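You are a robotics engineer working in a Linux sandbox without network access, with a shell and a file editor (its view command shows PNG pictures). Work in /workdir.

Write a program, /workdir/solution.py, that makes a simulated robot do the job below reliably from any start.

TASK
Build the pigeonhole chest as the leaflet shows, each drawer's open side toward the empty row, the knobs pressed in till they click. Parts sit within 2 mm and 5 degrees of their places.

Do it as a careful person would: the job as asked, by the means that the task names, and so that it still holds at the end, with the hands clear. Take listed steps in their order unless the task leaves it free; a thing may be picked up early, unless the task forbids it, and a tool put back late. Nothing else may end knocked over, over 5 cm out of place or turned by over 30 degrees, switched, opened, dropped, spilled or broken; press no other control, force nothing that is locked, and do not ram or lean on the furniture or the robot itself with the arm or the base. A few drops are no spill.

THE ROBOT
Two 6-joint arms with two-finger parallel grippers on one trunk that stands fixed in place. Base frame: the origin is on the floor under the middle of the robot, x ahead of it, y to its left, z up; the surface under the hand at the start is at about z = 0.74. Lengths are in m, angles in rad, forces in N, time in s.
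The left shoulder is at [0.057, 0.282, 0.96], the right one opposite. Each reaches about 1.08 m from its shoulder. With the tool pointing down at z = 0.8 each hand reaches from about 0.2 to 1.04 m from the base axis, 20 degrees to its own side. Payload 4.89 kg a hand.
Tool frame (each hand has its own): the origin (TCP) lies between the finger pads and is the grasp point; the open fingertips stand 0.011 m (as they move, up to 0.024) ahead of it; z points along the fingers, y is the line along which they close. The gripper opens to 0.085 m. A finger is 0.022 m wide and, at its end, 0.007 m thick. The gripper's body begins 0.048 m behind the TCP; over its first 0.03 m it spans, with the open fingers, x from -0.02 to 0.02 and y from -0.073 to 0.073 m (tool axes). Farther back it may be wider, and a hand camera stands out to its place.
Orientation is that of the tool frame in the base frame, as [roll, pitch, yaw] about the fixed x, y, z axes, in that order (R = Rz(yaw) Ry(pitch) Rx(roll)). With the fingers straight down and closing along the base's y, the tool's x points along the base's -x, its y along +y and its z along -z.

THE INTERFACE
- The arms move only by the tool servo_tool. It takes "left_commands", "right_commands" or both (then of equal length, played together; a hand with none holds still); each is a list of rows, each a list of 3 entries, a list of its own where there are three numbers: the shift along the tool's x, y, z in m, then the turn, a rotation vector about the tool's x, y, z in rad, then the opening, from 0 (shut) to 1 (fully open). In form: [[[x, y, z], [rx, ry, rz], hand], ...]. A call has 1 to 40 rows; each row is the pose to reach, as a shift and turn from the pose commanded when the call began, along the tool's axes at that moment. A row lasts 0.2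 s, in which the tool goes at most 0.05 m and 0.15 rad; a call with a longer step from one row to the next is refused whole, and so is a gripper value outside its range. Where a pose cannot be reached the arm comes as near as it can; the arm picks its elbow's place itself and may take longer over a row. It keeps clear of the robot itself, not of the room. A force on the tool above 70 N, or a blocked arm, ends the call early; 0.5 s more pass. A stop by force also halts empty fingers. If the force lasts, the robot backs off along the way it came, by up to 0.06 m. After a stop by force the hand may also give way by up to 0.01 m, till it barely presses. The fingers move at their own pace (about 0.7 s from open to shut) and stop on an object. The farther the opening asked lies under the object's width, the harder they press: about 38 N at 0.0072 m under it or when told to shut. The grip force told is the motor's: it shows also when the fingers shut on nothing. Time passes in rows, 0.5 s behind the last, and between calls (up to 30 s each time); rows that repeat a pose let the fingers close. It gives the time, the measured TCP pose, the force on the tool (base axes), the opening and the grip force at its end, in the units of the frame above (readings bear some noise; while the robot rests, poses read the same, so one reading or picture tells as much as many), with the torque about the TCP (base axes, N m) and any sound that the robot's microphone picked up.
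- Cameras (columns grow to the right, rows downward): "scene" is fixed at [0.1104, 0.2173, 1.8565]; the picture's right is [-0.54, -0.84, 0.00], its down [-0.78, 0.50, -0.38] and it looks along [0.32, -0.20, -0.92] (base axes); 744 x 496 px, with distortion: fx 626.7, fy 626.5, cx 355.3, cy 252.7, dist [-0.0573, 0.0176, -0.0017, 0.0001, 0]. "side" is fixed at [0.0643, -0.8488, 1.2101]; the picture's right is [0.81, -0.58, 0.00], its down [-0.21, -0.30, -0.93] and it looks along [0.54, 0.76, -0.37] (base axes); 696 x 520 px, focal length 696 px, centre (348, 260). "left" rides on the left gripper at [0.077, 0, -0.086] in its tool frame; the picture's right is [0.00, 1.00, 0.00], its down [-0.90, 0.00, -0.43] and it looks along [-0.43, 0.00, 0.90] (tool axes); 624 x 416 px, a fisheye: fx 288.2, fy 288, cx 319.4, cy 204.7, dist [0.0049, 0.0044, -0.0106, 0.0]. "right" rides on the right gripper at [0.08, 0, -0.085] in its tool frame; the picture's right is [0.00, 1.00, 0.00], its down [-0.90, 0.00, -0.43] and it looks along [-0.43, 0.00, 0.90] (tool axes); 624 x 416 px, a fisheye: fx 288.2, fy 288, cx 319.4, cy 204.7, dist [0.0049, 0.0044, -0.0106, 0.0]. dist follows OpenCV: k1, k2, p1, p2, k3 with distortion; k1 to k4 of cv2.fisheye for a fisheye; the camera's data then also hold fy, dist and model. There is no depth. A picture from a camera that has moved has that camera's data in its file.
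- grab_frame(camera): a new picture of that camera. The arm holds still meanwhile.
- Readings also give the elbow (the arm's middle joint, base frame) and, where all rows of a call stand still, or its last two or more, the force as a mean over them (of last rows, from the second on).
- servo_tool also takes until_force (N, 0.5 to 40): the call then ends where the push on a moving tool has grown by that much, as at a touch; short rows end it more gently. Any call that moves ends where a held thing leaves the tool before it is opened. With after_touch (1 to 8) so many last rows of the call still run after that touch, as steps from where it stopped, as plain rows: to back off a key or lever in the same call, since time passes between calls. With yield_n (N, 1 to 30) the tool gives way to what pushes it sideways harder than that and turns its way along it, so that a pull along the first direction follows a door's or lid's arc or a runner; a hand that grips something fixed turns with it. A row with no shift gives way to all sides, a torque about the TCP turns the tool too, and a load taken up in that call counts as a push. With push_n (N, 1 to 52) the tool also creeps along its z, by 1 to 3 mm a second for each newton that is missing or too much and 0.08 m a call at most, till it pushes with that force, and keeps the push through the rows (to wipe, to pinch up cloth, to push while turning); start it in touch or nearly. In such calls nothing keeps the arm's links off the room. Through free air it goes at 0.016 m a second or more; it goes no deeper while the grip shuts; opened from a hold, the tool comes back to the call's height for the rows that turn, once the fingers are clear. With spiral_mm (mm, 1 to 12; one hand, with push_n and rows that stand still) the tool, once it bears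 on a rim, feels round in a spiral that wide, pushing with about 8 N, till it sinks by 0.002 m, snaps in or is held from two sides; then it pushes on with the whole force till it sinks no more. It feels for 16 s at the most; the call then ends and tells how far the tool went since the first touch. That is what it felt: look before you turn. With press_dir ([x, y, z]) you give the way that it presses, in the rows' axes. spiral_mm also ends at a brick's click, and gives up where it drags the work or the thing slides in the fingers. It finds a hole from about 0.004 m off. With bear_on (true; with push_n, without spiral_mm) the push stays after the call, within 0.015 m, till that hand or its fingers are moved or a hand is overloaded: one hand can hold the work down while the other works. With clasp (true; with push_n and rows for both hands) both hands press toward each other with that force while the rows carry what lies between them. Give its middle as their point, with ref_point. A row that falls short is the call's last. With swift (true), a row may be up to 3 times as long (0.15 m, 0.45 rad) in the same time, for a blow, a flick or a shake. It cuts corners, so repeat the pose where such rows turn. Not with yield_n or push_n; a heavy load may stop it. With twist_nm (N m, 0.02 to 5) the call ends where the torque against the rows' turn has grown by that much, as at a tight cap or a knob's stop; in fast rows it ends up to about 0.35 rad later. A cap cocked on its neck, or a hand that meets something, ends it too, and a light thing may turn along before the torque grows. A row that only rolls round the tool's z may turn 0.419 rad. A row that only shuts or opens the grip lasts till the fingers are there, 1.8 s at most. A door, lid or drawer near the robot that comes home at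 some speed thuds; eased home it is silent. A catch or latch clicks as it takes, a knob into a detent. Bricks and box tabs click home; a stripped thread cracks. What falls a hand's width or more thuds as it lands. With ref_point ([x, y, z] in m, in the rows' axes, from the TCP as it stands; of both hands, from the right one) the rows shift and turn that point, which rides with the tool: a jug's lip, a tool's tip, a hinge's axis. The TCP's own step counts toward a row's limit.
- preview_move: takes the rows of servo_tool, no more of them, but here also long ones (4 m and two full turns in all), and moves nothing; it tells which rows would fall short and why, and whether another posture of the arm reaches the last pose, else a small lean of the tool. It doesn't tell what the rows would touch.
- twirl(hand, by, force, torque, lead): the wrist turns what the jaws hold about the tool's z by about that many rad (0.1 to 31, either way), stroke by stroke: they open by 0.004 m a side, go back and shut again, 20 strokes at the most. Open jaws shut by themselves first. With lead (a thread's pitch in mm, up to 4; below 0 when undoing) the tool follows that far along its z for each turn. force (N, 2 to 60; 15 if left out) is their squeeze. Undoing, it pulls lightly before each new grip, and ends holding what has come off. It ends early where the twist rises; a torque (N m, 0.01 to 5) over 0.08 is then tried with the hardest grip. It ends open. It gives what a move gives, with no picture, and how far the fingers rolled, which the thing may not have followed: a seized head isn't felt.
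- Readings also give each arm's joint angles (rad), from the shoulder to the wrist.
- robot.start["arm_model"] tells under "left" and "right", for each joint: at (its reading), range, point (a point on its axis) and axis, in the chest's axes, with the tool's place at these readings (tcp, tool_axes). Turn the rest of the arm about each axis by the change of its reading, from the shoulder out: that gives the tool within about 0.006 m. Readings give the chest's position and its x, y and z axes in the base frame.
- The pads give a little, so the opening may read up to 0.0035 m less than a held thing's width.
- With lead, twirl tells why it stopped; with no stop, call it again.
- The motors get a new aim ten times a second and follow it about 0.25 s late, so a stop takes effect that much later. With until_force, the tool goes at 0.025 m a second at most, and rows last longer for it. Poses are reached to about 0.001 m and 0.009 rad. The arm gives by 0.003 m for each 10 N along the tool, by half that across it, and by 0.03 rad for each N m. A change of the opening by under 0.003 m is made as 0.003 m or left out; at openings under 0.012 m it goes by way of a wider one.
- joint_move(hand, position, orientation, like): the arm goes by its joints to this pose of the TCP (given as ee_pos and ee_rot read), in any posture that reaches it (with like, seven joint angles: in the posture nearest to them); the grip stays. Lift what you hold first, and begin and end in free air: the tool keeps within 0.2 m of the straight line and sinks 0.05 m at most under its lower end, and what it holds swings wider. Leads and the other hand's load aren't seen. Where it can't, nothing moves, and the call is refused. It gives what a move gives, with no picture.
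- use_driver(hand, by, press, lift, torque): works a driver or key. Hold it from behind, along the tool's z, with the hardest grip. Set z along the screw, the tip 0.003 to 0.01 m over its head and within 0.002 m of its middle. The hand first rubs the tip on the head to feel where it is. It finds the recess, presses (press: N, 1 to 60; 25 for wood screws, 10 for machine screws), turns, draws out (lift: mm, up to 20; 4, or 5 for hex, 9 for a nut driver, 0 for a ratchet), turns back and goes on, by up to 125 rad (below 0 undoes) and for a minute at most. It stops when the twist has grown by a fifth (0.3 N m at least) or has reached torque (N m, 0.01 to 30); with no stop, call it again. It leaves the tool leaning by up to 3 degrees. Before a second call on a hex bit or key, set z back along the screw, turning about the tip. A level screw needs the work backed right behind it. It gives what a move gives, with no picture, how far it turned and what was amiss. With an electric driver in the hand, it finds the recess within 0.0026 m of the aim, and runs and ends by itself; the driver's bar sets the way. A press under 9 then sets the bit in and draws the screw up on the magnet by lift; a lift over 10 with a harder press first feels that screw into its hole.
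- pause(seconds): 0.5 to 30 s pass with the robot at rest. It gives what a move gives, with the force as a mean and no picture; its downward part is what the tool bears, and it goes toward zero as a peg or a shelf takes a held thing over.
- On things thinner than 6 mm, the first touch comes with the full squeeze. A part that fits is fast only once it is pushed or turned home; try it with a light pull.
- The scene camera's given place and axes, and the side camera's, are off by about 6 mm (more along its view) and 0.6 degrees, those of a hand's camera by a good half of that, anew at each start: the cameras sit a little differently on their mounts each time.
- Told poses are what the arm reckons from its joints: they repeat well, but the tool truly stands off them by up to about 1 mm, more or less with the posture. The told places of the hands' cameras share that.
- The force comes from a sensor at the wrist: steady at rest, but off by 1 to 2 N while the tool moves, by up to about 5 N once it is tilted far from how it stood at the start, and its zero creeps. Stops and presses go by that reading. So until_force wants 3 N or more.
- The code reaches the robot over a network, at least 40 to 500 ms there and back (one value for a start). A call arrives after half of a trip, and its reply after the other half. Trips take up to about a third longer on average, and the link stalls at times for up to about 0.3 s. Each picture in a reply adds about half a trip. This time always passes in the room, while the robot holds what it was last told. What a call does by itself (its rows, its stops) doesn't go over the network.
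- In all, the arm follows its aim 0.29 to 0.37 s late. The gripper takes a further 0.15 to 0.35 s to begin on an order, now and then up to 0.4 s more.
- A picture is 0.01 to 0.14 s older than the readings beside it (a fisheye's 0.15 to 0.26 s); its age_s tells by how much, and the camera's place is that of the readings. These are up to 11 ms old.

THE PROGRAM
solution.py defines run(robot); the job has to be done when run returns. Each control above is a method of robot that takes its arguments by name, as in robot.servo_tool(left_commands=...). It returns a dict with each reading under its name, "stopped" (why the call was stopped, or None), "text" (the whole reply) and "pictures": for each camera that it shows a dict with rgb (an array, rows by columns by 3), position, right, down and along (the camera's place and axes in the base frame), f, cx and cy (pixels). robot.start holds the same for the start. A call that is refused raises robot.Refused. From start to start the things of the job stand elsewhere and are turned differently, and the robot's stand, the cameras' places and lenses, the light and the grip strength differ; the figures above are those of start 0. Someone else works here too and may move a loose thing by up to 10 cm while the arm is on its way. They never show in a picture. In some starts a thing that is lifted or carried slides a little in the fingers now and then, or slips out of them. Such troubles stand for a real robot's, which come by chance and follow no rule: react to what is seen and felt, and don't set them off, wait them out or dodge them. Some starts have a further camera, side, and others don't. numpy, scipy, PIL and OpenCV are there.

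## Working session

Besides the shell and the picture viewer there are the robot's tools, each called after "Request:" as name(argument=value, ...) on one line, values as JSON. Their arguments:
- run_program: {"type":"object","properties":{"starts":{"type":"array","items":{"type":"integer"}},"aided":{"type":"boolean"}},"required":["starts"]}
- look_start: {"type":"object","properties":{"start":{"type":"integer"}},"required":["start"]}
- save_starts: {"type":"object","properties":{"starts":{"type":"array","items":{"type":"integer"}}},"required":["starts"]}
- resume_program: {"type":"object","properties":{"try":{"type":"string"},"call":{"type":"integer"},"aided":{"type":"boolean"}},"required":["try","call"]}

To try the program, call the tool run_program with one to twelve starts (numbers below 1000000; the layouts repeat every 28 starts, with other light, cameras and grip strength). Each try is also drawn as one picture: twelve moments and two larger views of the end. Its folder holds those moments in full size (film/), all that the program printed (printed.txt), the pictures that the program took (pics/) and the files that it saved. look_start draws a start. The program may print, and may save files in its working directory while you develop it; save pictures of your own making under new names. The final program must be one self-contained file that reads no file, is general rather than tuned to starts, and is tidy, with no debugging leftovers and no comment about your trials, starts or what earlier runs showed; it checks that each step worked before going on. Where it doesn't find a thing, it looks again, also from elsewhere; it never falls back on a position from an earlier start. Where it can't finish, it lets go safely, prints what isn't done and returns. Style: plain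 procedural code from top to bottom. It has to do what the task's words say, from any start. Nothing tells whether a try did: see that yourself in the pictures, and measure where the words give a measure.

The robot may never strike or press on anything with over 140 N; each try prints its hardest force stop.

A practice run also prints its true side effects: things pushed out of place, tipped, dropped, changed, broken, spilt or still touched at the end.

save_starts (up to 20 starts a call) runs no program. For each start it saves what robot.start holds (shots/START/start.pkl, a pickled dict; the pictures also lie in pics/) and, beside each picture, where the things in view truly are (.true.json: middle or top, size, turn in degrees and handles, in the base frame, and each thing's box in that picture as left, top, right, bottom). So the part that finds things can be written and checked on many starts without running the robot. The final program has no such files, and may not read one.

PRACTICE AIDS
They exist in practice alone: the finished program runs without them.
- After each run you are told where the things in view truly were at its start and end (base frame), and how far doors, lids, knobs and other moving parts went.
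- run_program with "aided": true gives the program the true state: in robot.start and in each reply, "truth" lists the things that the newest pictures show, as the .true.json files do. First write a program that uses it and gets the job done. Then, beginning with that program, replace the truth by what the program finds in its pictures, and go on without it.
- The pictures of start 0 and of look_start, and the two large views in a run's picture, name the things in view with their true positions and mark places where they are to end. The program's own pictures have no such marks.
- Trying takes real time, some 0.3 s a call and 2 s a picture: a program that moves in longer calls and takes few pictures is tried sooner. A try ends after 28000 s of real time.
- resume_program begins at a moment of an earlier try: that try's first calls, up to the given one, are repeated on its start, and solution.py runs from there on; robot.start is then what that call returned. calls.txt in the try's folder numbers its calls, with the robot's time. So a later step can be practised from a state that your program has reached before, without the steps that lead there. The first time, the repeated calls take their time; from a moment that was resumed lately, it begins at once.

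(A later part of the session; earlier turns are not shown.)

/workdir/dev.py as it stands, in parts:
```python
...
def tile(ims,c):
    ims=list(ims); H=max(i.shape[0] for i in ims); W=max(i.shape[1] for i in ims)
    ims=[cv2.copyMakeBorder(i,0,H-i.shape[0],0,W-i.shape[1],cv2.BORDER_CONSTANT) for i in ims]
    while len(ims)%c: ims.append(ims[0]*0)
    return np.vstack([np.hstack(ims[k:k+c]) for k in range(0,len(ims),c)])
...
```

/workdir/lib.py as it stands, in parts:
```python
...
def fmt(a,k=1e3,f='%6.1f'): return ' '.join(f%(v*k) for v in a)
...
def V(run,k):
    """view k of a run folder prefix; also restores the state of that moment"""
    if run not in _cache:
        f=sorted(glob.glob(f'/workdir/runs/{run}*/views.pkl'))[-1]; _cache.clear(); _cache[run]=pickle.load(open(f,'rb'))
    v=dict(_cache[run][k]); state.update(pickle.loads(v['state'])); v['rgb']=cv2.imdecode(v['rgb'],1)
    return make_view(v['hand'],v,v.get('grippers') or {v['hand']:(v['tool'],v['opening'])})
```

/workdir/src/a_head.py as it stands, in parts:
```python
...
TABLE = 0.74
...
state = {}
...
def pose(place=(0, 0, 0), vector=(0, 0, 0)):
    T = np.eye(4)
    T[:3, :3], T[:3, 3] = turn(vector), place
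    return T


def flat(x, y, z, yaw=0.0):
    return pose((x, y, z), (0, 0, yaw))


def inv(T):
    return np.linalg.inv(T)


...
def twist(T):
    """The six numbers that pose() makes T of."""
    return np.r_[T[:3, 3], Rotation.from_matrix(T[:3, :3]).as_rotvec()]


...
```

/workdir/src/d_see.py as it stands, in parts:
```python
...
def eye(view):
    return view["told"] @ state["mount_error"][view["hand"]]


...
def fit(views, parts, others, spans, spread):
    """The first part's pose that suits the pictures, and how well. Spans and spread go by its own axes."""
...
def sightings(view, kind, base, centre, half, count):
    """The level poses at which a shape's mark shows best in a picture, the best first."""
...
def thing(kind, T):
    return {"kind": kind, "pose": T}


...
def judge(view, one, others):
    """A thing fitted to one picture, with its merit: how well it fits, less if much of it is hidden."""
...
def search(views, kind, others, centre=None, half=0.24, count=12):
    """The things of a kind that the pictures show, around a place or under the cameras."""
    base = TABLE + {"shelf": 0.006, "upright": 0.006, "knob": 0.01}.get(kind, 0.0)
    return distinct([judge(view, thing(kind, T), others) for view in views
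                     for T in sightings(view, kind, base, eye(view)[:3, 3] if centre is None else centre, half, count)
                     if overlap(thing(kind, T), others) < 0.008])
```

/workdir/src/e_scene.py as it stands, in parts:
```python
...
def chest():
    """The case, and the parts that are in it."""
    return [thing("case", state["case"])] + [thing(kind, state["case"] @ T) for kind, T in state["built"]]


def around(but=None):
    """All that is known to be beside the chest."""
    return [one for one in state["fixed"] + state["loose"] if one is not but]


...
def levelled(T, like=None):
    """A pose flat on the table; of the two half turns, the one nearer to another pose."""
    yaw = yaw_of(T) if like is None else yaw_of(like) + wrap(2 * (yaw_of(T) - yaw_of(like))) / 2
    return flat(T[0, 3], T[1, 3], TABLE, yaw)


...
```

```bash
cd /workdir && cat src/g_fit.py dbg.py lib.py; cat t13.py t14.py
```

```text
# ---------------------------------------------------------------- watching a held part

def watch(hand, place, kind):
    """Posts the free hand beside the working one, where its camera sees a place from the side."""
    watcher = other_hand(hand)
    side = 1 if watcher == "left" else -1
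    bearing, away, height = (-side * 1.25, 0.2, 0.12) if kind == "knob" else (-side * 0.9, 0.26, 0.19)
    ahead = np.array([np.cos(bearing), np.sin(bearing), 0])
    lean = np.arctan2(away, height) - 0.5
    T = pose(vector=lean * np.cross(ahead, UP)) @ tool((0, 0, 0), bearing - side * 1.05)
    T[:3, 3] = place - away * ahead + height * UP - T[:3, :3] @ state["mount"][watcher][:3, 3]
    state["grip"][watcher] = 0.0
    fly(watcher, T)


def in_hand(views, kind, held):
    """A held part's pose in the tool frame as the pictures show it, and how sure that is."""
    T, pads = views[0]["tool"], pose((0, 0, fingertip(WIDTH[kind]) - 0.008))

    def slid(x):
        return pads @ pose(x[:3], x[3:6]) @ inv(pads) @ held

    def posed(x, view):
        return inv(eye(view)) @ T @ np.diag([1, 1 + x[6], 1, 1]) @ slid(x)

    spread = np.array([0.01, 0.001, 0.01, 0.003, 0.1, 0.01, 1e-4 / WIDTH[kind]])
    if kind == "knob":
        spread[3:6] = (0.03, 0.2, 0.03)

    def sights(x):
        pairs = [(view, outline(view, [thing(kind, T @ slid(x))], chest())) for view in views]
        return [(view, edges) for view, edges in pairs if len(edges) > 12]

    best, unmoved = (held, 0.0), np.zeros(7)
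    for shift, swing in ((0.002, 0.03), (0.012, 0.16), (0.025, 0.4)) if sights(unmoved) else ():
        x = sweep(sights(unmoved), posed, unmoved, np.array([shift, 0, shift, 0, swing * (3 if kind == "knob" else 1), 0, 0]))
        x, quality = polish(sights(x) or sights(unmoved), posed, x, spread)
        note("  in hand", quality, x, [len(e) for _, e in sights(x)])
        if quality > best[1] + 0.03:
            best = (slid(x), quality)
        if quality > 0.55:
            break
    return best


def sight(hand, kind, held):
    """Pictures by both hands: the working hand's view, the case in it (or None) and the part's pose in the hand."""
    check_hold(hand)
    views = [look(hand), look(other_hand(hand))]
    case, from_side = (see_case(view, [thing(kind, views[0]["tool"] @ held)]) for view in views)
    if case is None and from_side is None:
        return views[0], None, held
    if case is None or from_side is None:
        case = from_side = from_side if case is None else case
    views[1]["told"] = case @ inv(from_side) @ views[1]["told"]
    state["case"] = levelled(case)
    return views[0], case, in_hand(views, kind, held)[0]


# ---------------------------------------------------------------- fitting parts into the chest

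ENTRY = {"shelf": 0.07, "upright": 0.07, "strip": 0.009, "drawer": 0.07, "knob": 0.007}
LET_GO = {"shelf": 0.0, "upright": 0.0, "strip": 0.0, "drawer": 0.018, "knob": 0.001}
HALF_LENGTH = {"shelf": 0.092, "upright": 0.083, "strip": 0.075, "drawer": 0.03, "knob": 0.0}


def offset(hand, goal, part, kind):
    """How a part stands off a goal, in level axes that turn with the hand: shift of its leading end, and turn."""
    axes = turn((0, 0, tool_yaw(state["aim"][hand])))
    lead = (0.022 if kind == "knob" else 0, 0, 0)
    return np.r_[(carry(part, lead) - carry(goal, lead)) @ axes, twist(part @ inv(goal))[3:] @ axes]


def bring(hand, kind, held, slot):
    travel(hand, state["case"] @ raised(slot, ENTRY[kind] + 0.02) @ inv(held))
    check_hold(hand)
    watch(hand, carry(state["case"], raised(slot, ENTRY[kind])[:3, 3]), kind)


def line_up(hand, kind, held, slot):
    """Brings a held part just over its slot. Returns its pose in the hand and its height over the slot."""
    above = raised(slot, ENTRY[kind] + 0.003)
    for attempt in range(7):
        view, case, held = sight(hand, kind, held)
        if case is None:
            find_case(other_hand(hand))
            bring(hand, kind, held, slot)
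            continue
        off = offset(hand, case @ above, view["tool"] @ held, kind)
        note("off", off)
        worst = max(abs(off[0]), abs(off[1]) + abs(off[5]) * HALF_LENGTH[kind], abs(off[2]) / 3)
        if worst < 0.0005 + 0.0002 * attempt and np.abs(off[3:5]).max() < (0.05 if kind == "knob" else 0.012):
            return held, ENTRY[kind] + 0.003 + off[2]
        steer(hand, view, case @ above @ inv(held), step=0.01, rest=2)
    raise Mishap("the part could not be lined up")


def jiggle(hand, kind, held, drop, size):
    """Lowers a held part slowly while its ends feel about for their way in."""
    T, poses = state["aim"][hand], []
    middle = flat(*(T @ held)[:3, 3], tool_yaw(T))
    for k in range(1, 39):
        a, b, c = size * min(k / 3, (38 - k) / 5, 1) * np.sin(2 * np.pi * k / np.array([8, 11, 13]))
        if kind in ("drawer", "knob"):
            x, y, yaw = a, b, c / 0.1 * (kind == "drawer")
        else:
            x, y, yaw = 0.7 * c, (a + b) / 2, (a - b) / 2 / HALF_LENGTH[kind]
        poses.append(middle @ flat(x, y, -drop * k / 38, yaw) @ inv(middle) @ T)
    return play(hand, poses + [poses[-1]] * 2)


def lower(hand, by, force, step):
    """Goes down till it meets resistance. Returns how far it got."""
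    start = state["aim"][hand]
    move(hand, raised(start, -by), step=step, until_force=force, rest=2)
    return start[2, 3] - measured(hand)[2, 3]


def put_in(hand, kind, held, slot):
    """Feeds a held part into its slot and lets go of it there."""
    bring(hand, kind, held, slot)
    for attempt in range(6):
        held, height = line_up(hand, kind, held, slot)
        home = state["aim"][hand][2, 3] - height
        move(hand, raised(state["aim"][hand], ENTRY[kind] + 0.0005 - height))
        jiggle(hand, kind, held, 0.0025 if kind == "knob" else 0.0035, 0.0012 + 0.0003 * attempt)
        note("jiggled", reading(hand, "wrist_force"), reading(hand, "torque"))
        lower(hand, 0.005, 4, 0.001)
        view, case, now = sight(hand, kind, held)
        off = offset(hand, (state["case"] if case is None else case) @ slot, view["tool"] @ now, kind)
        note("OFF", kind, off, twist(inv(held) @ now), 1000 * (measured(hand)[2, 3] - home))
        held, height = now, off[2]
        if kind == "knob":
            entered = height < 0.004 and np.linalg.norm(off[:2]) < 0.003
        else:
            entered = height < ENTRY[kind] - 0.005 and np.abs(off[3:5]).max() < 0.04
        for push in range(5 if entered and case is not None else 0):
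            height -= lower(hand, height - LET_GO[kind] + 0.004 * (kind in BOARDS + ("strip",)), 5, 0.002)
            note("down", kind, 1000 * height, reading(hand, "wrist_force"))
            if height < LET_GO[kind] + 0.004:
                return let_go(hand, WIDTH[kind] + 0.008)
            jiggle(hand, kind, held, 0.001, 0.0012 + 0.0004 * push)
            height -= 0.001
        move(hand, raised(state["aim"][hand], ENTRY[kind] + 0.012 - height), step=0.004, rest=2)
    raise Mishap("the part would not go in")


TOP = {"shelf": 0.07, "upright": 0.07, "strip": 0.01, "drawer": 0.07, "knob": 0.007}


def press_home(hand, kind, slot):
    """Presses on a part with shut fingers, and feels that it sits at its height. A knob has to click too."""
    top = raised(state["case"] @ slot, TOP[kind])
    yaws = [heading(hand, top[:3, 3])] if kind == "knob" else yaw_of(top) + np.array([-1, 1]) * np.pi / 2
    T = min((tool(top[:3, 3], yaw) for yaw in yaws), key=lambda T: abs(wrist_turn(hand, T)))
    T = leaned_to_reach(hand, T @ pose((0, 0, -fingertip(0))))
    state["grip"][hand] = 0.0
    move(hand, raised(T, 0.04), rest=2)
    for force in (25, 35, 48) if kind == "knob" else (0, 12, 20):
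        lower(hand, state["aim"][hand][2, 3] - T[2, 3] + 0.008, 5, 0.002)
        if force:
            play(hand, [state["aim"][hand]] * 8, push_n=force)
            note("pushed", reading(hand, "wrist_force"), 1000 * (measured(hand)[2, 3] - T[2, 3]))
            move(hand, raised(T, 0.008), step=0.004)
            lower(hand, 0.016, 5, 0.002)
        height = measured(hand)[2, 3] - T[2, 3]
        note("PRESSED", kind, force, 1000 * height, state["heard"])
        move(hand, raised(T, 0.012), step=0.006)
        if abs(height) < 0.0018 and (kind != "knob" or "snap" in state["heard"] or "click" in state["heard"]):
            return True
    return False


def make_room(kind, slots):
    """Moves one part of a kind to where it can be taken for fitting."""
    return any((drag if kind == "strip" else relocate)(one, slots) for one in of_kind(kind) if kind not in BOARDS)


def free_hands():
    """Sets down on the table what a hand still holds."""
    if state["load"]:
        one = state["load"]["part"]
        hand, T = state["load"]["hand"], level_frame(one["pose"])
        for spot in free_spots(one) if one["kind"] in BOARDS else ():
            T[:3, 3] = spot
            if reachable(hand, T @ state["load"]["grip"]["tool"]):
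                break
        try:
            set_down(T)
        except Mishap:
            pass


def fit_part(kind, slots):
    """Brings a part of a kind into one of its slots, which differ by their turn only."""
    mishaps = 0
    for _ in range(16):
        place = None
        try:
            if not of_kind(kind):
                raise Mishap("no such part is in sight")
            either = slots + [slot @ flat(0, 0, 0, np.pi) for slot in slots if kind == "drawer"]
            plans = [(choose(one, slots if one.get("faced") else either), one) for one in of_kind(kind)]
            plans = [(plan, one) for plan, one in plans if plan]
            if not plans:
                place = of_kind(kind)[mishaps % len(of_kind(kind))]["pose"][:3, 3]
                if not make_room(kind, slots):
                    raise Mishap("there is no room for the fingers")
                continue
            (score, hand, grip, slot), one = max(plans, key=lambda p: p[0][0] + 9 * p[1].get("faced", 0))
            place = one["pose"][:3, 3]
            if kind == "drawer" and not one.get("faced"):
                face_drawer(one)
                continue
            note("PLAN", kind, hand, score, twist(one["pose"]), twist(grip["tool"]))
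            state["heard"] = ""
            put_in(hand, kind, grasp(hand, one, grip), slot)
            if not press_home(hand, kind, slot):
                raise GiveUp("a " + kind + " does not sit in its place")
            state["built"].append((kind, slot))
            return
        except Mishap as mishap:
            note("MISHAP", mishap)
            free_hands()
            look_again(kind, place, mishaps)
            mishaps += 1
    raise GiveUp("a " + kind + " could not be fitted")


def inspect():
    """Measures from above where the drawers sit, and so where their holes are."""
    view, case = find_case(nearer_hand(state["case"][:3, 3]))
    for k, (kind, slot) in enumerate(state["built"]):
        if kind == "drawer":
            others = [thing(other, case @ T) for other, T in state["built"] if T is not slot]
            T, quality = fit([view], [thing(kind, case @ slot)], others + [thing("case", case)], np.zeros(6),
                             (0.001, 0.001, 1e-4, 0.001, 0.001, 0.01))
            note("inspect", quality, twist(inv(case @ slot) @ T))


def half_turns(T):
    return [T, T @ flat(0, 0, 0, np.pi)]


def steps():
    """The leaflet's steps: each part with its slot in the case's frame. The row at -y stays empty."""
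    cells = [(x, y) for y in (0.056, 0) for x in (-0.062, 0, 0.062)]
    order = [("shelf", half_turns(flat(0, y, 0.006))) for y in (0.028, -0.028)]
    order += [("upright", half_turns(flat(x, 0, 0.006, np.pi / 2))) for x in (0.031, -0.031)]
    order += [("strip", half_turns(flat(0, y, 0.076))) for y in (0.09, -0.09)]
    order += [("drawer", [flat(x, y, 0.006)]) for x, y in cells]
    order += [("knob", [flat(x, y, 0.091, k * np.pi / 8) @ pose(vector=(0, np.pi / 2, 0)) for k in range(16)])
              for x, y in sorted(cells, key=lambda cell: -carry(state["case"], (*cell, 0))[0])]
    return order


def run(robot):
    state.update(robot=robot, read=robot.start, built=[], fixed=[], loose=[], load=None, heard="")
    state["aim"] = {hand: measured(hand) for hand in HANDS}
    state["grip"] = {hand: FULL_OPENING for hand in HANDS}
    state["mount"] = {hand: inv(measured(hand)) @ camera_pose(robot.start["pictures"][hand]) for hand in HANDS}
    state["mount_error"] = {hand: np.eye(4) for hand in HANDS}
    survey()
    if np.sin(yaw_of(state["case"])) > 0:
        state["case"] = state["case"] @ flat(0, 0, 0, np.pi)
    for k, (kind, slots) in enumerate(steps()):
        if k == 12:
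            inspect()
        fit_part(kind, slots)
    for hand in HANDS:
        fly(hand, PARK[hand])


import pickle as _pk, traceback as _tb
_log = open("log.txt", "w")
_views = []
def note(*a):
    def f(x):
        if isinstance(x, np.ndarray):
            k = 1e3 if np.abs(x).max() < 0.3 and len(x) != 3 else 1
            return "[" + " ".join(("%.1f" if k > 1 else "%.2f") % (v * k) for v in x) + "]"
        return "%.4g" % x if isinstance(x, float) else ('STOP ' + str(x)[8:20] + str(x).partition('):')[2][:40] if str(x).startswith('stopped') else str(x)[:400])
    print("%4.0f v%d" % (state["read"]["time_s"], len(_views) - 1), *map(f, a), file=_log, flush=True)
_look = look
def look(hand):
    view = _look(hand)
    keep = {k: v for k, v in view.items() if k not in ("light", "logs", "red")}
    keep["rgb"] = cv2.imencode(".png", view["rgb"])[1]
    keep["state"] = _pk.dumps({k: v for k, v in state.items() if k not in ("robot", "read")})
    _views.append(keep)
    return view
_take = take_readings
def take_readings(reply):
    if reply["stopped"] and "as much as was asked" not in reply["stopped"]:
        note("HALT", " " + reply["stopped"][:200])
    if "short" in reply["text"]:
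        note("SHORT", [l[:200] for l in reply["text"].split("\n") if "short" in l])
    if "sound" in reply["text"] or "heard" in reply["text"]:
        note("SOUND", [l for l in reply["text"].split("\n") if "sound" in l or "heard" in l])
    return _take(reply)
_run = run
def run(robot):
    try:
        _run(robot)
    except Exception:
        note("CRASH"); _tb.print_exc(file=_log); _log.flush(); print("CRASH")
    finally:
        _pk.dump(_views, open("views.pkl", "wb"))
import pickle,glob,time,sys
src=''.join(open(f).read() for f in sorted(glob.glob('/workdir/src/*.py')))
exec(compile(src,'all','exec'),globals())
from dev import tile
def note(*a): pass
STARTS=[28,29,30,31,32,35,37,41,46,47,49,50]
def survey(s):
    sh,st,pp=pickle.load(open(f'/workdir/runs/008_start{s}/shots.pkl','rb'))
    state['read']=st
    state['mount']={h:inv(measured(h))@camera_pose(pp[h]) for h in HANDS}
    state['mount_error']={h:np.eye(4) for h in HANDS}
    try: state['mount_error']=pickle.load(open(f'/workdir/cal/{s}.pkl','rb'))
    except Exception: pass
    return [dict(make_view(x[1],x[2],{x[1]:(camera_pose(x[2])@inv(state['mount'][x[1]]),0.085)}),name=x[0]) for x in sh],st['truth']
def true(truth,name):
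    return [flat(*t['centre'][:2],t['foot_top_z'][0],np.radians(t['yaw'])) for t in truth if name in t['name']]
def draw(view,items,s=2,crop=None):
    im=cv2.resize(view['rgb'][...,::-1],None,fx=s,fy=s,interpolation=cv2.INTER_CUBIC); U=[]
    for P,col in items:
        uv=pixels(view,carry(inv(eye(view)),P)); U.append(uv)
        for u in uv: cv2.circle(im,(int(round(((u[0]+.5)*s-.5)*16)),int(round(((u[1]+.5)*s-.5)*16))),14,col,-1,cv2.LINE_AA,4)
    if crop:
        U=np.vstack(U); a=np.clip(U.min(0)-crop,0,None).astype(int)*s; b=(U.max(0)+crop).astype(int)*s; im=im[a[1]:b[1],a[0]:b[0]]
    return im
def shown(view,parts,others=[]): return carry(parts[0]['pose'],outline(view,parts,others)[:,:3])
def fmt(a,k=1e3,f='%6.1f'): return ' '.join(f%(v*k) for v in a)
def ray(view,uv):
    x=(np.array(uv,float)-(view['cx'],view['cy']))/(view['f'],view['fy']); td=np.linalg.norm(x); t=td
    for _ in range(9): t=td/np.polyval(np.r_[view['dist'][::-1],1.0],t*t)
    return eye(view)[:3,3],eye(view)[:3,:3]@np.r_[x/td*np.sin(t),np.cos(t)]
def hit(view,uv,k,val):
    p,d=ray(view,uv); return p+d*(val-p[k])/d[k]
_cache={}
def V(run,k):
    """view k of a run folder prefix; also restores the state of that moment"""
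    if run not in _cache:
        f=sorted(glob.glob(f'/workdir/runs/{run}*/views.pkl'))[-1]; _cache.clear(); _cache[run]=pickle.load(open(f,'rb'))
    v=dict(_cache[run][k]); state.update(pickle.loads(v['state'])); v['rgb']=cv2.imdecode(v['rgb'],1)
    return make_view(v['hand'],v,v.get('grippers') or {v['hand']:(v['tool'],v['opening'])})
from lib import *
from st1 import things
import time
def note(*a): print('   ',*[fmt(x) if isinstance(x,np.ndarray) else x for x in a])
class Planned(Exception): pass
def hover(*a): raise Planned()
import lib; lib.hover=hover; lib.note=note
def setup(s):
    T=things(s); mk=lambda name,kind:[thing(kind,flat(*t['centre'][:2],t['foot_top_z'][0]+(0.01 if kind=='knob' else 0),np.radians(t['yaw']))@pose((-0.0075*(kind=='knob'),0,0))) for t in T if name in t['name']]
    state['case']=mk('case','case')[0]['pose']
    if np.sin(yaw_of(state["case"])) > 0: state["case"] = state["case"] @ flat(0, 0, 0, np.pi)
    sh=mk('shelf','shelf'); x0,y0=min(o['pose'][:2,3].tolist() for o in sh)
    state['fixed']=[thing('easel',flat(x0+0.18,y0-0.27,TABLE)),thing('block',flat(x0-0.1,y0,TABLE,-np.pi/2)),thing('rack',flat(x0+0.06,y0,TABLE,-np.pi/2))]
    state['loose']=sh+mk('upright','upright')+mk('strip','strip')+mk('drawer','drawer')+mk('knob','knob'); state['built']=[]
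    state['table']=np.array([[-1,0,x0-0.213],[0,1,-(y0+0.33)],[0,-1,y0-0.87]])
if __name__=='__main__':
  for s in map(int,sys.argv[1:]):
    setup(s); t=time.time(); out=[]
    for kind,slots in steps()[:15]:
        plans=[(choose(o,slots),o) for o in of_kind(kind)]; plans=[p for p in plans if p[0]]
        if plans:
            p,o=max(plans,key=lambda p:p[0][0]); out.append('%s%s%.1f'%(kind[0],p[1][0].upper(),p[0]))
        else:
            o=of_kind(kind)[0]; t1=time.time()
            try: make_room(kind,slots); out.append(kind[0]+'-FAIL')
            except Planned: out.append(kind[0]+'-move(%.0fs)'%(time.time()-t1))
        forget(o); state['built'].append((kind,slots[0]))
    print(s,' '.join(out),'%.0fs'%(time.time()-t),flush=True)
from lib import *
run=sys.argv[1]; ims=[]
for k in map(int,sys.argv[2:]):
    v=V(run,k); im=draw(v,[(shown(v,chest(),around())[::2],(0,0,255))],1); cv2.putText(im,str(k),(5,20),0,0.7,(0,255,255),2); ims.append(im)
cv2.imwrite('v/a.png',tile(ims,3 if len(ims)>4 else 2))
```

```bash
cd /workdir && ls runs | tail -12; grep -n -A400 "PLAN knob" runs/015_start77/log.txt | grep -v "in hand\|case" | cut -c1-170 | head -120; grep inspect runs/015_start77/log.txt
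```

```text
008_start50
009_start0
010_start1
011_start1
012_start1
013_start1
014_start0
014_start3
015_start57
015_start60
015_start69
015_start77
275:1057 v119 PLAN knob left 3.579 [0.70 0.43 0.75 0.00 0.00 -1.64] [-0.01 0.00 0.02 2.85 -0.00 1.32]
276-1064 v120 hover knob 0.4552 [0.1 1.3 -0.3 -0.0 -1.4 9.7]
277-1072 v120 closed 0.0199 35 [0.60 -0.10 -3.10]
283-1088 v122 off [-0.3 0.2 16.2 -11.8 -36.8 -6.1]
287-1091 v124 off [-0.3 -0.2 0.3 6.0 27.1 3.9]
288-1103 v124 jiggled [-0.60 0.50 -2.60] [-0.24 -0.22 -0.01]
292-1106 v126 OFF knob [-0.4 0.3 0.5 2.1 25.3 4.9] [-0.0 0.2 -0.1 0.5 2.7 3.3] 0.7265
293-1108 v126 down knob 1.173 [0.30 0.10 -0.80]
294-1121 v126 SOUND ['heard: snap']
295-1124 v126 pushed [-3.00 1.60 24.40] -0.963
296-1127 v126 PRESSED knob 25 -0.563  snap
297:1129 v126 PLAN knob left 3.527 [0.53 0.11 0.75 -0.00 0.00 0.82] [-0.01 0.00 0.02 2.85 -0.00 1.32]
298-1141 v127 hover knob 0.488 [1.7 -0.5 -0.3 -0.0 -1.2 -10.8]
299-1149 v127 closed 0.0199 34.9 [-0.60 -0.20 -1.30]
305-1164 v129 off [0.7 -1.0 16.3 -10.1 -33.7 -8.7]
309-1167 v131 off [-0.6 -0.4 -0.5 -0.1 23.3 2.8]
310-1179 v131 jiggled [0.10 -0.20 -3.30] [-0.13 -0.32 0.10]
314-1182 v133 OFF knob [-0.6 -0.2 0.8 -3.8 28.7 3.3] [0.0 -0.1 -0.0 -0.3 -1.0 2.4] 0.4133
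315-1185 v133 down knob 1.111 [-0.20 0.10 -0.70]
316-1197 v133 SOUND ['heard: snap']
317-1200 v133 pushed [-2.10 0.30 26.00] -1.163
318-1203 v133 PRESSED knob 25 -0.663  snap
319:1205 v133 PLAN knob left 3.522 [0.59 0.42 0.75 0.00 0.00 -0.78] [-0.01 0.00 0.02 2.85 -0.00 1.32]
320-1219 v134 hover knob 0.4823 [0.3 1.5 -0.3 0.0 -1.3 -10.6]
321-1227 v134 closed 0.0199 34.6 [-0.50 -0.30 -2.80]
327-1244 v136 off [-0.8 -0.1 17.0 -15.4 -49.9 -1.5]
333-1247 v138 off [0.4 -0.3 -0.2 10.7 17.1 -2.1]
334-1259 v138 jiggled [0.60 0.20 -2.60] [-0.22 -0.23 0.03]
338-1261 v140 OFF knob [-0.6 -0.1 1.2 8.0 51.2 -1.9] [0.4 0.0 -0.1 -0.2 -37.4 4.0] 0.941
339-1264 v140 down knob 2.084 [-0.30 0.40 0.90]
340-1277 v140 SOUND ['heard: snap']
341-1280 v140 pushed [-2.00 0.70 24.30] -1.263
342-1283 v140 PRESSED knob 25 -0.763  snap
343:1285 v140 PLAN knob left 3.296 [0.60 0.16 0.75 0.25 0.20 -2.05] [-0.01 0.00 0.02 2.85 -0.00 1.32]
344-1296 v141 hover knob 0.088 [4.8 3.7 0.8 38.2 -0.8 113.6]
345-1296 v141 MISHAP the part is not where it was
347-1311 v144 stock drawer 0 0.41(654,105)
348-1311 v144 stock strip 0
349-1311 v144 stock knob 3 0.73(595,151) 0.71(866,263) 0.49(681,195) 0.32(649,119)
350:1311 v144 PLAN knob right 3.455 [0.60 0.15 0.75 0.08 0.26 -0.53] [-0.01 0.00 0.02 2.85 -0.00 1.32]
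351-1329 v145 hover knob 0.3805 [0.1 1.3 -0.9 -3.0 -266.3 -47.2]
352-1337 v145 closed 0.0199 35.3 [-0.20 2.30 0.00]
356-1352 v147 off [1.2 0.1 19.8 -12.9 -20.5 -8.3]
360-1355 v149 off [-0.4 -0.2 -0.0 -1.3 -3.5 0.2]
361-1367 v149 jiggled [-0.70 0.50 -1.40] [0.08 -0.21 -0.06]
365-1369 v151 OFF knob [-0.2 0.1 1.0 2.7 -0.8 0.2] [0.1 0.0 -0.0 0.0 -4.7 -3.9] 2.637
366-1372 v151 down knob 1.047 [-0.60 0.20 0.90]
367-1385 v151 SOUND ['heard: snap']
368-1388 v151 pushed [-1.90 -2.60 24.90] -1.463
369-1391 v151 PRESSED knob 25 -1.063  snap
370-1393 v151 relocate left [0.01 -0.00 0.02 2.22 2.22 -0.00] [0.87 0.45 0.75 0.00 0.00 -1.05]
371-1406 v152 hover knob 0.6224 [0.9 0.2 0.3 29.4 9.0 -4.7]
372-1414 v152 closed 0.03 34.3 [0.80 -1.60 0.00]
373-1439 v153 stock knob 2 0.58(868,449) 0.49(681,195)
374:1439 v153 PLAN knob left 3.503 [0.87 0.45 0.75 0.16 0.23 -1.01] [-0.01 0.00 0.02 2.85 -0.00 1.32]
375-1447 v154 hover knob 0.5097 [0.1 0.4 0.0 -24.8 -1.0 -19.4]
376-1455 v154 closed 0.0197 35.4 [0.30 -1.00 -1.70]
380-1471 v156 off [-2.2 -2.2 18.1 -10.0 -48.8 -7.5]
384-1475 v158 off [-0.3 -0.6 -0.3 -2.8 4.5 1.3]
385-1486 v158 jiggled [-1.10 -0.80 -1.50] [0.01 -0.18 0.06]
389-1489 v160 OFF knob [-0.4 0.3 1.2 -2.7 11.0 1.8] [0.2 0.0 -0.1 -0.0 -9.2 -1.3] 1.549
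390-1492 v160 down knob 2.64 [-0.30 -0.30 -0.20]
391-1504 v160 SOUND ['heard: snap']
392-1506 v160 pushed [-2.70 0.70 24.80] -1.263
393-1509 v160 PRESSED knob 25 -0.263  snap
394-1511 v160 MISHAP there is no room for the fingers
396-1530 v163 stock drawer 0 0.36(857,187)
397-1530 v163 stock strip 0
398-1530 v163 stock knob 1 0.69(682,196)
399-1530 v163 MISHAP there is no room for the fingers
401-1550 v166 stock drawer 0
402-1550 v166 stock strip 0 0.36(493,118)
403-1550 v166 stock knob 1 0.70(682,196)
404-1550 v166 MISHAP there is no room for the fingers
406-1574 v169 stock drawer 0
407-1574 v169 stock strip 0
408-1574 v169 stock knob 1 0.75(682,195)
409-1574 v169 MISHAP there is no room for the fingers
411-1594 v172 stock drawer 0
412-1594 v172 stock strip 0
413-1594 v172 stock knob 1 0.77(682,195)
414-1594 v172 MISHAP there is no room for the fingers
416-1615 v175 stock drawer 0
417-1615 v175 stock strip 0
418-1615 v175 stock knob 1 0.68(682,196)
419-1615 v175 MISHAP there is no room for the fingers
421-1635 v178 stock drawer 0 0.36(861,190)
422-1635 v178 stock strip 0
423-1635 v178 stock knob 1 0.69(682,196) 0.39(658,33)
424-1635 v178 MISHAP there is no room for the fingers
426-1657 v181 stock drawer 0
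427-1657 v181 stock strip 0 0.36(492,119)
428-1657 v181 stock knob 1 0.85(682,195)
429-1657 v181 MISHAP there is no room for the fingers
431-1682 v184 stock drawer 0
432-1682 v184 stock strip 0
433-1682 v184 stock knob 1 0.74(682,195)
434-1682 v184 MISHAP there is no room for the fingers
436-1702 v187 stock drawer 0
437-1702 v187 stock strip 0
438-1702 v187 stock knob 1 0.80(682,195)
439-1702 v187 MISHAP there is no room for the fingers
441-1724 v190 stock drawer 0
442-1724 v190 stock strip 0
443-1724 v190 stock knob 1 0.73(682,195)
444-1724 v190 MISHAP there is no room for the fingers
446-1744 v193 stock drawer 0 0.35(861,190)
447-1744 v193 stock strip 0
448-1744 v193 stock knob 1 0.80(682,195) 0.33(658,33)
449-1744 v193 MISHAP there is no room for the fingers
451-1763 v196 stock drawer 0
452-1763 v196 stock strip 0 0.35(493,119)
453-1763 v196 stock knob 1 0.76(682,195)
454-1763 v196 MISHAP there is no room for the fingers
456-1789 v199 stock drawer 0
457-1789 v199 stock strip 0
458-1789 v199 stock knob 1 0.71(682,196)
459-1789 v199 MISHAP there is no room for the fingers
461-1807 v202 stock drawer 0
462-1807 v202 stock strip 0
1057 v119 inspect 0.59 [0.1 -0.7 0.0 0.1 0.0 -3.7]
1057 v119 inspect 0.6707 [0.3 -0.5 0.0 0.1 0.0 -0.6]
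1057 v119 inspect 0.8507 [0.1 -0.7 -0.0 0.1 0.0 2.2]
1057 v119 inspect 0.719 [0.2 -0.4 0.0 0.0 0.0 1.4]
1057 v119 inspect 0.5714 [-0.1 -0.4 0.0 0.1 -0.0 0.7]
1057 v119 inspect 0.7525 [0.3 -0.3 0.0 0.0 0.1 0.6]
```

```bash
cd /workdir && ls runs/015_start77 runs/015_start77/film; sed -n 1,200p runs/015_start77/printed.txt | tail -30
```

```text
runs/015_start77:
calls.txt
film
film.png
log.txt
pics
printed.txt
solution.py
views.pkl

runs/015_start77/film:
00_0s.png
01_39s.png
02_125s.png
03_202s.png
04_287s.png
05_450s.png
06_620s.png
07_966s.png
08_1141s.png
09_1335s.png
10_1652s.png
11_1852s.png
CRASH
```

```bash
cd /workdir && cat > t16.py <<'E'
from lib import *
run=sys.argv[1]; ims=[]
for k in map(int,sys.argv[2:]):
    v=V(run,k); im=v['rgb'][...,::-1].copy(); cv2.putText(im,str(k),(5,20),0,0.7,(0,255,255),2); ims.append(im)
cv2.imwrite('v/a.png',tile(ims,3 if len(ims)>4 else 2))
E
python t16.py 015_start77 162 163 165 166 168 169
```

```text
(no output)
```

View /workdir/v/a.png

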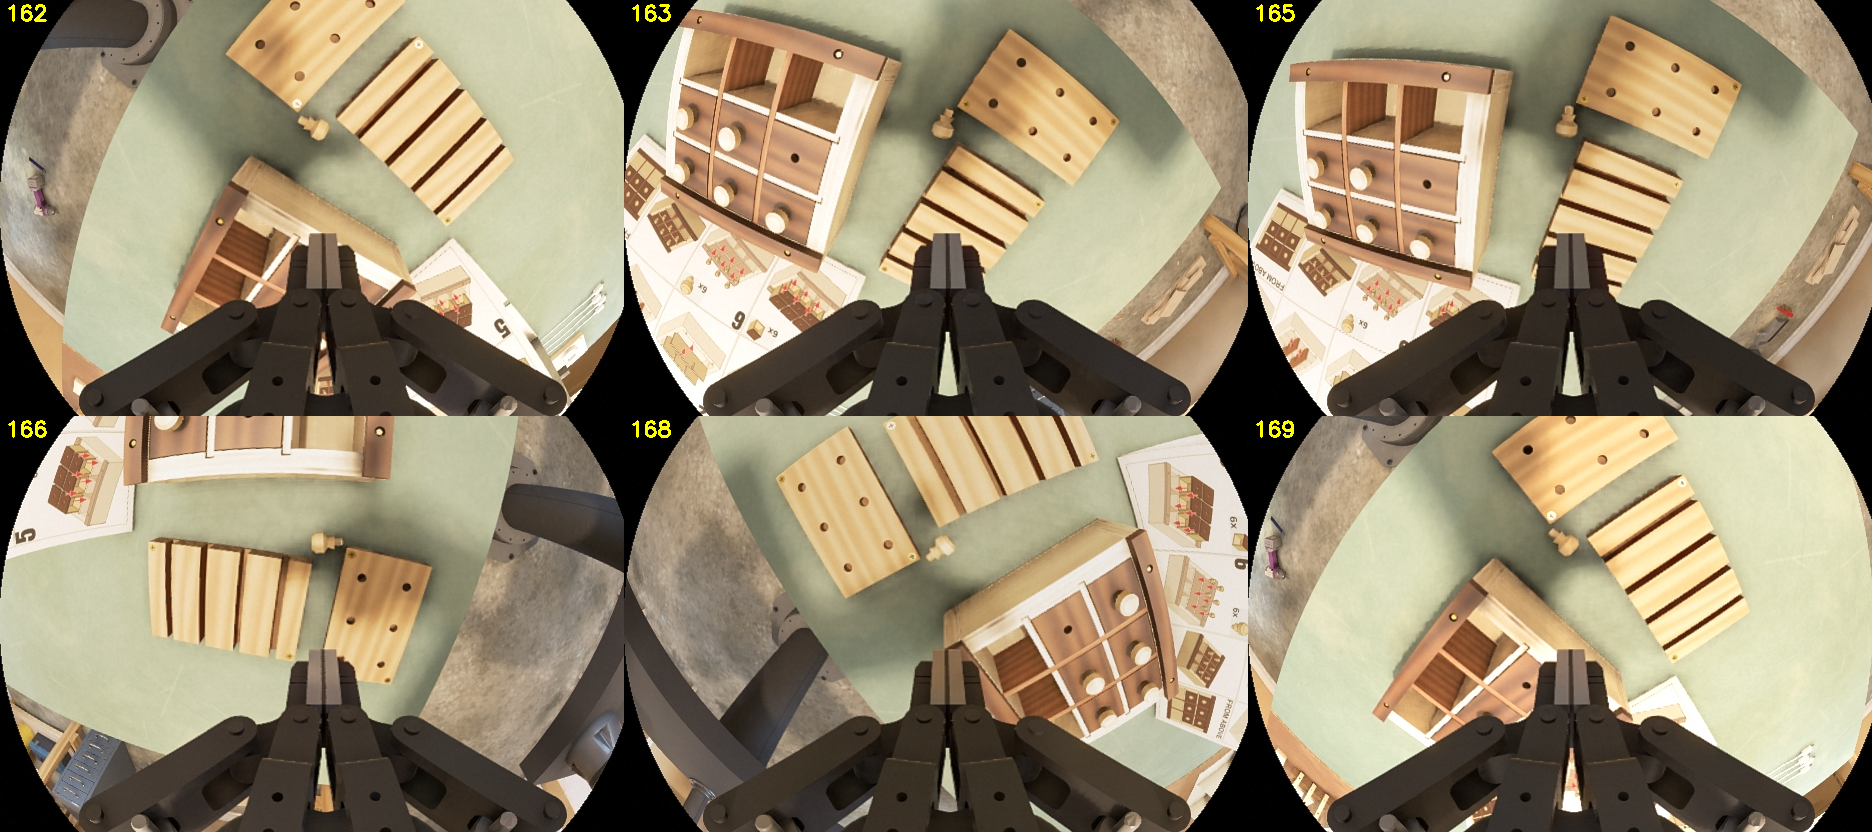

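```bash
cd /workdir && grep -v "in hand\|case\| off " runs/015_start60/log.txt | cut -c1-200 | sed -n '1,3p;28,50p'; echo; cut -c1-220 runs/015_start69/log.txt | head -8; python t16.py 015_start69 4 5 6 13 14 15; cp v/a.png v/b.png; python t16.py 015_start60 43 44 45 46
```

```text
  75 v15 stock drawer 6 0.96(671,-193) 0.91(722,-346) 0.77(435,-229) 0.73(556,-309) 0.70(590,-410) 0.68(438,-402) 0.32(696,-139) 0.32(531,-155)
  75 v15 stock strip 2 0.95(475,-501) 0.81(444,-24) 0.34(341,-277)
  75 v15 stock knob 6 0.89(356,273) 0.73(608,366) 0.69(518,179) 0.62(411,310) 0.61(432,384) 0.56(641,147) 0.54(524,117) 0.52(458,74)
 346 v43 jiggled [2.60 1.60 0.10] [-0.09 0.02 -0.13]
 348 v45 OFF upright [-0.7 -0.0 62.3 -1.5 -9.4 1.7] [-0.3 0.1 -0.2 1.5 -3.3 -3.9] 62.24
 356 v45 down upright 0.5801 [1.00 0.90 1.60]
 370 v45 PRESSED upright 0 -0.763 
 371 v45 PLAN strip right 3.88 [0.48 -0.50 0.74 0.00 -0.00 -0.05] [0.02 0.00 0.03 0.00 3.14 0.00]
 382 v46 hover strip 0.9808 [-0.1 0.4 -0.2 -0.0 0.6 2.6]
 390 v46 closed 0.018 22.9 [0.30 0.10 0.40]
 414 v50 jiggled [0.50 0.10 -0.10] [0.00 0.05 0.01]
 416 v52 OFF strip [-0.6 0.1 0.9 0.3 -1.8 -6.0] [-0.0 -0.0 -0.1 -0.4 -0.4 -0.3] -0.009927
 418 v52 down strip -0.5136 [0.70 0.40 0.80]
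 432 v52 PRESSED strip 0 -0.163 
 433 v52 MISHAP there is no room for the fingers
 451 v55 stock drawer 6 0.96(671,-193) 0.91(722,-346) 0.88(434,-228) 0.73(556,-309) 0.70(590,-410) 0.68(438,-402)
 451 v55 stock strip 1 0.91(445,-26)
 451 v55 stock knob 6 0.89(356,273) 0.73(608,366) 0.72(519,176) 0.62(411,310) 0.61(432,384) 0.56(641,147) 0.44(524,117) 0.36(456,74)
 451 v55 MISHAP there is no room for the fingers
 469 v58 stock drawer 6 0.96(671,-193) 0.91(722,-346) 0.75(434,-229) 0.73(556,-309) 0.70(590,-410) 0.68(438,-402) 0.33(349,-44)
 469 v58 stock strip 1 0.93(444,-26)
 469 v58 stock knob 6 0.89(356,273) 0.73(608,366) 0.62(411,310) 0.61(432,384) 0.56(641,147) 0.51(524,119) 0.42(540,165) 0.41(686,165)
 469 v58 MISHAP there is no room for the fingers
 492 v61 stock drawer 6 0.96(671,-193) 0.91(722,-346) 0.88(433,-228) 0.73(556,-309) 0.70(590,-410) 0.68(438,-402)
 492 v61 stock strip 1 0.86(444,-25)
 492 v61 stock knob 6 0.89(356,273) 0.73(608,366) 0.62(411,310) 0.61(432,384) 0.56(641,147) 0.53(512,167) 0.38(456,73) 0.36(587,167)

  77 v15 stock drawer 6 0.99(882,-362) 0.97(722,-447) 0.95(505,-79) 0.89(732,-221) 0.81(627,-393) 0.74(606,-295) 0.53(758,256) 0.43(755,213)
  77 v15 stock strip 2 0.96(686,93) 0.85(544,-296) 0.52(716,-163) 0.43(948,-256)
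  77 v15 stock knob 6 0.79(589,330) 0.78(614,206) 0.73(506,74) 0.58(503,165) 0.54(785,103) 0.40(656,307) 0.36(744,148) 0.34(666,152)
  77 v15 MISHAP no such part is in sight
 116 v16 find case 0.952 [1.8 0.6 -0.1 1.6 0.4 -7.6]
 146 v22 stock drawer 6 0.98(732,-222) 0.97(506,-79) 0.96(882,-362) 0.95(722,-446) 0.78(606,-295) 0.77(627,-393) 0.45(755,279) 0.41(753,216)
 146 v22 stock strip 2 0.90(546,-296) 0.70(687,94) 0.42(948,-256) 0.34(440,188)
 146 v22 stock knob 6 0.84(615,212) 0.74(589,330) 0.62(504,166) 0.59(505,74) 0.58(785,104) 0.47(744,154) 0.43(656,307) 0.37(657,135)
```

View /workdir/v/b.png

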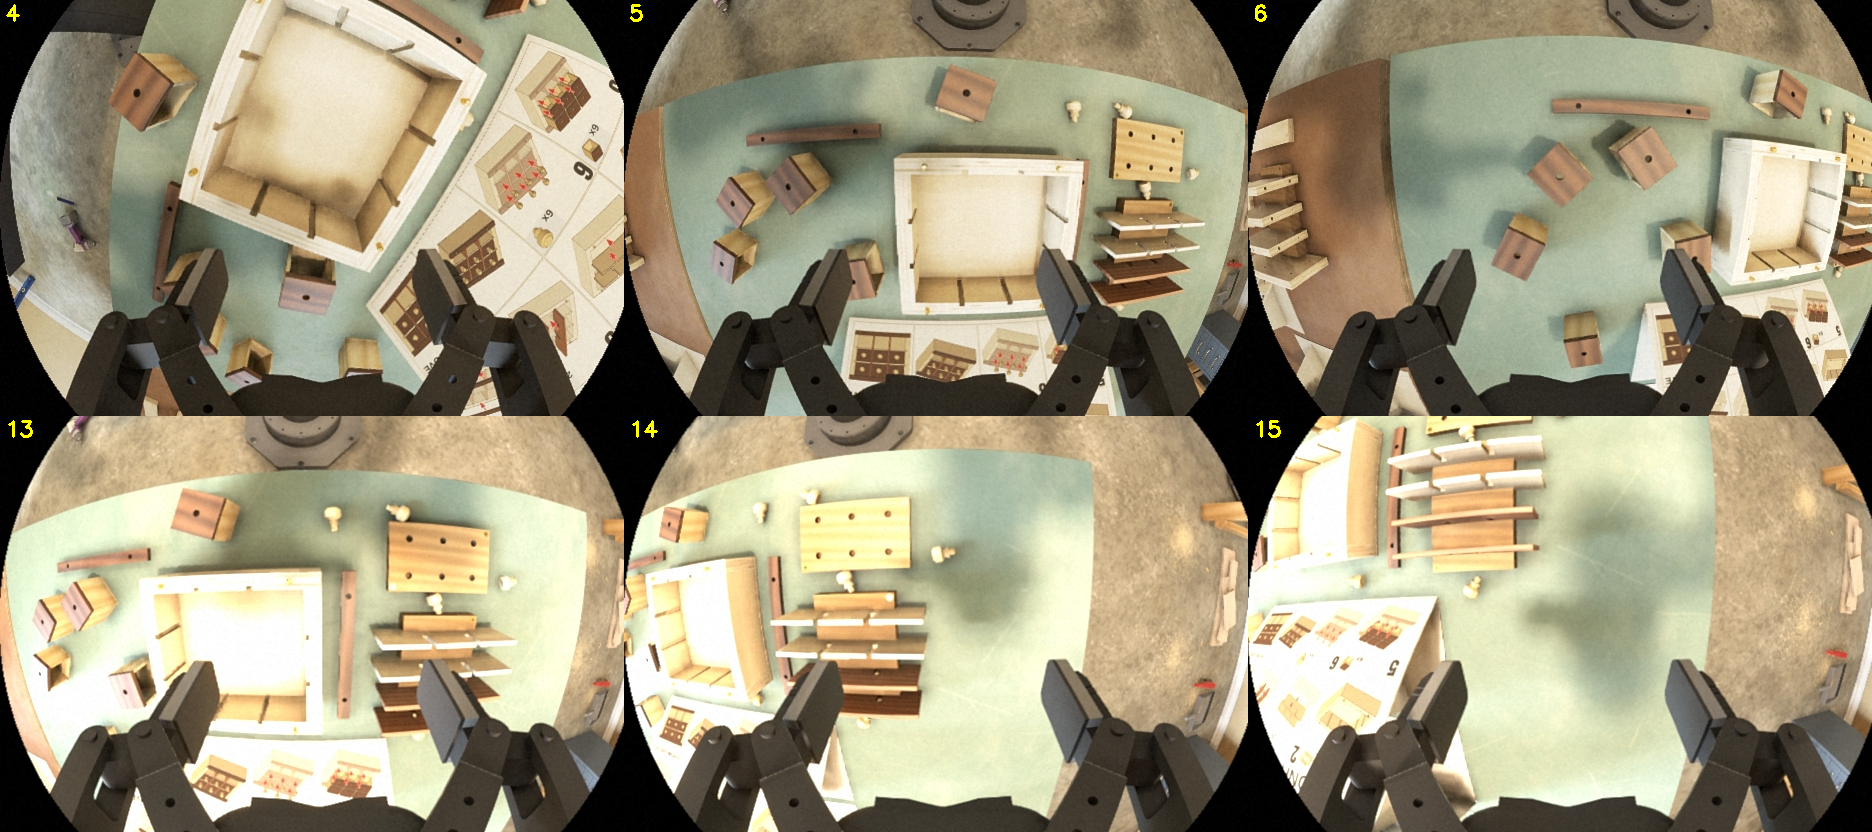

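```bash
cd /workdir && cat > t17.py <<'E'
from lib import *
run=sys.argv[1]
views=[V(run,k) for k in (1,5,6,7,9,13,14,15)]
V(run,16); print([(o['kind'],fmt(twist(o['pose']))) for o in state['fixed']])
state['loose']=[]; state['fixed']=state['fixed'][:1]
for v in views:
    S=sightings(v,'block',TABLE,eye(v)[:3,3],0.24,2)
    print(v['hand'],[(fmt(twist(T)[[0,1,5]]),round(judge(v,thing('block',T),chest())['merit'],2)) for T in S])
b=search(views,'block',chest()+around(),count=2); print([(fmt(twist(o['pose'])),o['merit']) for o in b])
block=b[0]
others=chest()+[block]
for side in (0,np.pi):
    rack = levelled(block["pose"]) @ flat(0, 0, 0, side) @ pose((0, 0.16, 0))
    boards = [thing(kind, rack @ pose((0, y, 0.006))) for kind, y in (("shelf", -0.06), ("shelf", -0.02), ("upright", 0.02), ("upright", 0.06))]
    for vs in [views]+[[v] for v in views]:
        T, q = fit(vs, boards, others, (0.015, 0.015, 0, 0, 0, 0.03), (0.01, 0.01, 3e-4, 0.002, 0.002, 0.05))
        print(side,len(vs),round(q,2),fmt(twist(inv(boards[0]['pose'])@T)))
E
python t17.py 015_start69
```

```text
[('easel', ' 841.7  -48.2  739.9    0.5   -0.2   -0.5'), ('block', ' 559.5  220.3  740.1    0.2   -0.3 1570.6')]
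right [(' 653.8   54.1  -36.0', np.float64(0.31)), (' 746.8 -128.9  -36.0', np.float64(0.45))]
right [(' 653.9 -125.7  -36.0', np.float64(0.3)), (' 623.9  -95.7 1568.5', np.float64(0.2))]
right [(' 581.9 -258.7 -1570.8', np.float64(0.3)), (' 704.9 -453.7 -454.6', np.float64(0.19))]
right [(' 881.9 -190.8 1568.5', np.float64(0.37)), (' 914.9 -220.8  -36.0', np.float64(0.43))]
left [(' 777.5  234.0 1568.5', np.float64(0.44)), (' 777.5  210.0 -1570.8', np.float64(0.38))]
left [(' 560.1  218.4 1568.5', np.float64(0.97)), (' 617.1  -15.6 1568.5', np.float64(0.36))]
left [(' 770.9  228.5 1498.7', np.float64(0.39)), (' 719.9  234.5 1498.7', np.float64(0.37))]
left [(' 697.5  235.3 -1570.8', np.float64(0.36)), (' 697.5  160.3 -1570.8', np.float64(0.3))]
[(' 559.5  220.3  740.1    0.2   -0.3 1570.6', np.float64(0.9698275923728943)), (' 775.2  236.6  739.9    0.5    0.4 1573.1', np.float64(0.435748815536499)), (' 723.8  236.6  739.9    0.4    0.5 1581.7', np.float64(0.3667052686214447)), (' 652.8   54.0  740.0   -0.0   -0.0  -24.0', np.float64(0.3127388549702508)), (' 582.3 -260.6  740.0    0.1   -0.0 -1572.9', np.float64(0.30106619000434875))]
0 8 0.09   -8.4   13.3    0.0    0.2    0.1   -9.6
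0 1 0.23    6.8   12.9   -0.0    0.3    0.0   -4.6
0 1 0.13  -20.0   -5.7   -0.0    0.1   -0.0   -5.8
0 1 0.0   -0.0    0.0    0.0    0.0    0.0    0.0
0 1 0.0   -0.0    0.0    0.0    0.0    0.0    0.0
0 1 0.0   -0.0    0.0    0.0    0.0    0.0    0.0
0 1 0.11   -6.9   15.7   -0.0    0.1   -0.0    2.6
0 1 0.19   10.0  -11.6   -0.0   -0.2    0.1    2.0
0 1 0.0   -0.0    0.0    0.0    0.0    0.0    0.0
3.141592653589793 8 0.39   -0.1    0.3   -0.4   -4.7   -0.9    1.8
3.141592653589793 1 0.77    1.6    2.1   -0.2    1.3   -0.7   -6.4
3.141592653589793 1 0.75    2.2    2.6   -0.3   -0.5   -1.7   -5.9
3.141592653589793 1 0.58    0.3    6.9   -0.1    0.2    0.4  -40.9
3.141592653589793 1 0.72   -0.3   -2.7    0.0   -0.0   -0.0    5.4
3.141592653589793 1 0.66   -0.4   -0.4   -0.5   -1.9   -0.8    1.5
3.141592653589793 1 0.67   -0.1    0.1   -0.2    1.3   -0.0    0.3
3.141592653589793 1 0.66   -0.4    0.2   -0.4    0.3   -0.8    2.5
3.141592653589793 1 0.6    0.1    0.1   -0.3   -5.0    0.6    0.1
```

```bash
cd /workdir && grep -v "in hand\|case\| off " runs/015_start57/log.txt | cut -c1-200 | grep -B6 -A12 HALT | head -40; grep -n "" runs/015_start57/calls.txt | sed -n '1,3p'; python t16.py 015_start57 91 92 93 94
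```

```text
 653 v89 down drawer 17.79 [0.50 0.40 -0.50]
 664 v89 PRESSED drawer 0 -0.163 
 674 v90 openness -1 True 0.9664 0.0971787
 674 v90 PLAN drawer right 3.918 [0.59 -0.24 0.74 0.00 -0.00 0.56] [-0.00 -0.00 0.07 -2.22 2.22 0.00]
 682 v91 hover drawer 0.7697 [0.1 -0.9 -0.1 0.1 0.1 2.6]
 689 v91 closed 0.055 44.3 [0.70 0.50 0.50]
 690 v91 HALT  stopped in row 9 (right hand): the held thing left the tool; the commanded pose is now the measured one
 690 v91 SOUND ['heard: thud']
 693 v91 MISHAP the part slipped out of the fingers
 705 v94 stock drawer 3 0.86(697,-389) 0.84(745,-505) 0.46(693,-219) 0.36(597,-159)
 705 v94 stock strip 0 0.36(440,-150)
 705 v94 stock knob 6 0.58(514,-132) 0.57(560,350) 0.48(623,183) 0.47(533,94) 0.46(522,-43) 0.45(658,142) 0.44(698,-259)
 714 v95 openness 1 True 0.419 -0.24548078
 714 v95 PLAN drawer right 3.754 [0.69 -0.23 0.74 -0.00 0.00 2.15] [-0.00 -0.00 0.07 -2.22 2.22 0.00]
 722 v96 hover drawer 0.1318 [-3.5 2.6 -0.0 0.0 0.0 19.2]
 722 v96 MISHAP the part is not where it was
 737 v99 stock drawer 3 0.84(745,-505) 0.69(697,-388) 0.65(700,-214)
 737 v99 stock strip 0 0.32(444,-29)
 737 v99 stock knob 6 0.57(560,350) 0.48(623,183) 0.47(533,94) 0.46(522,-43) 0.45(658,142) 0.43(514,-132) 0.32(847,-252)
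1:1 3.0 s servo_tool
2:2 6.1 s servo_tool
3:3 6.1 s grab_frame
```

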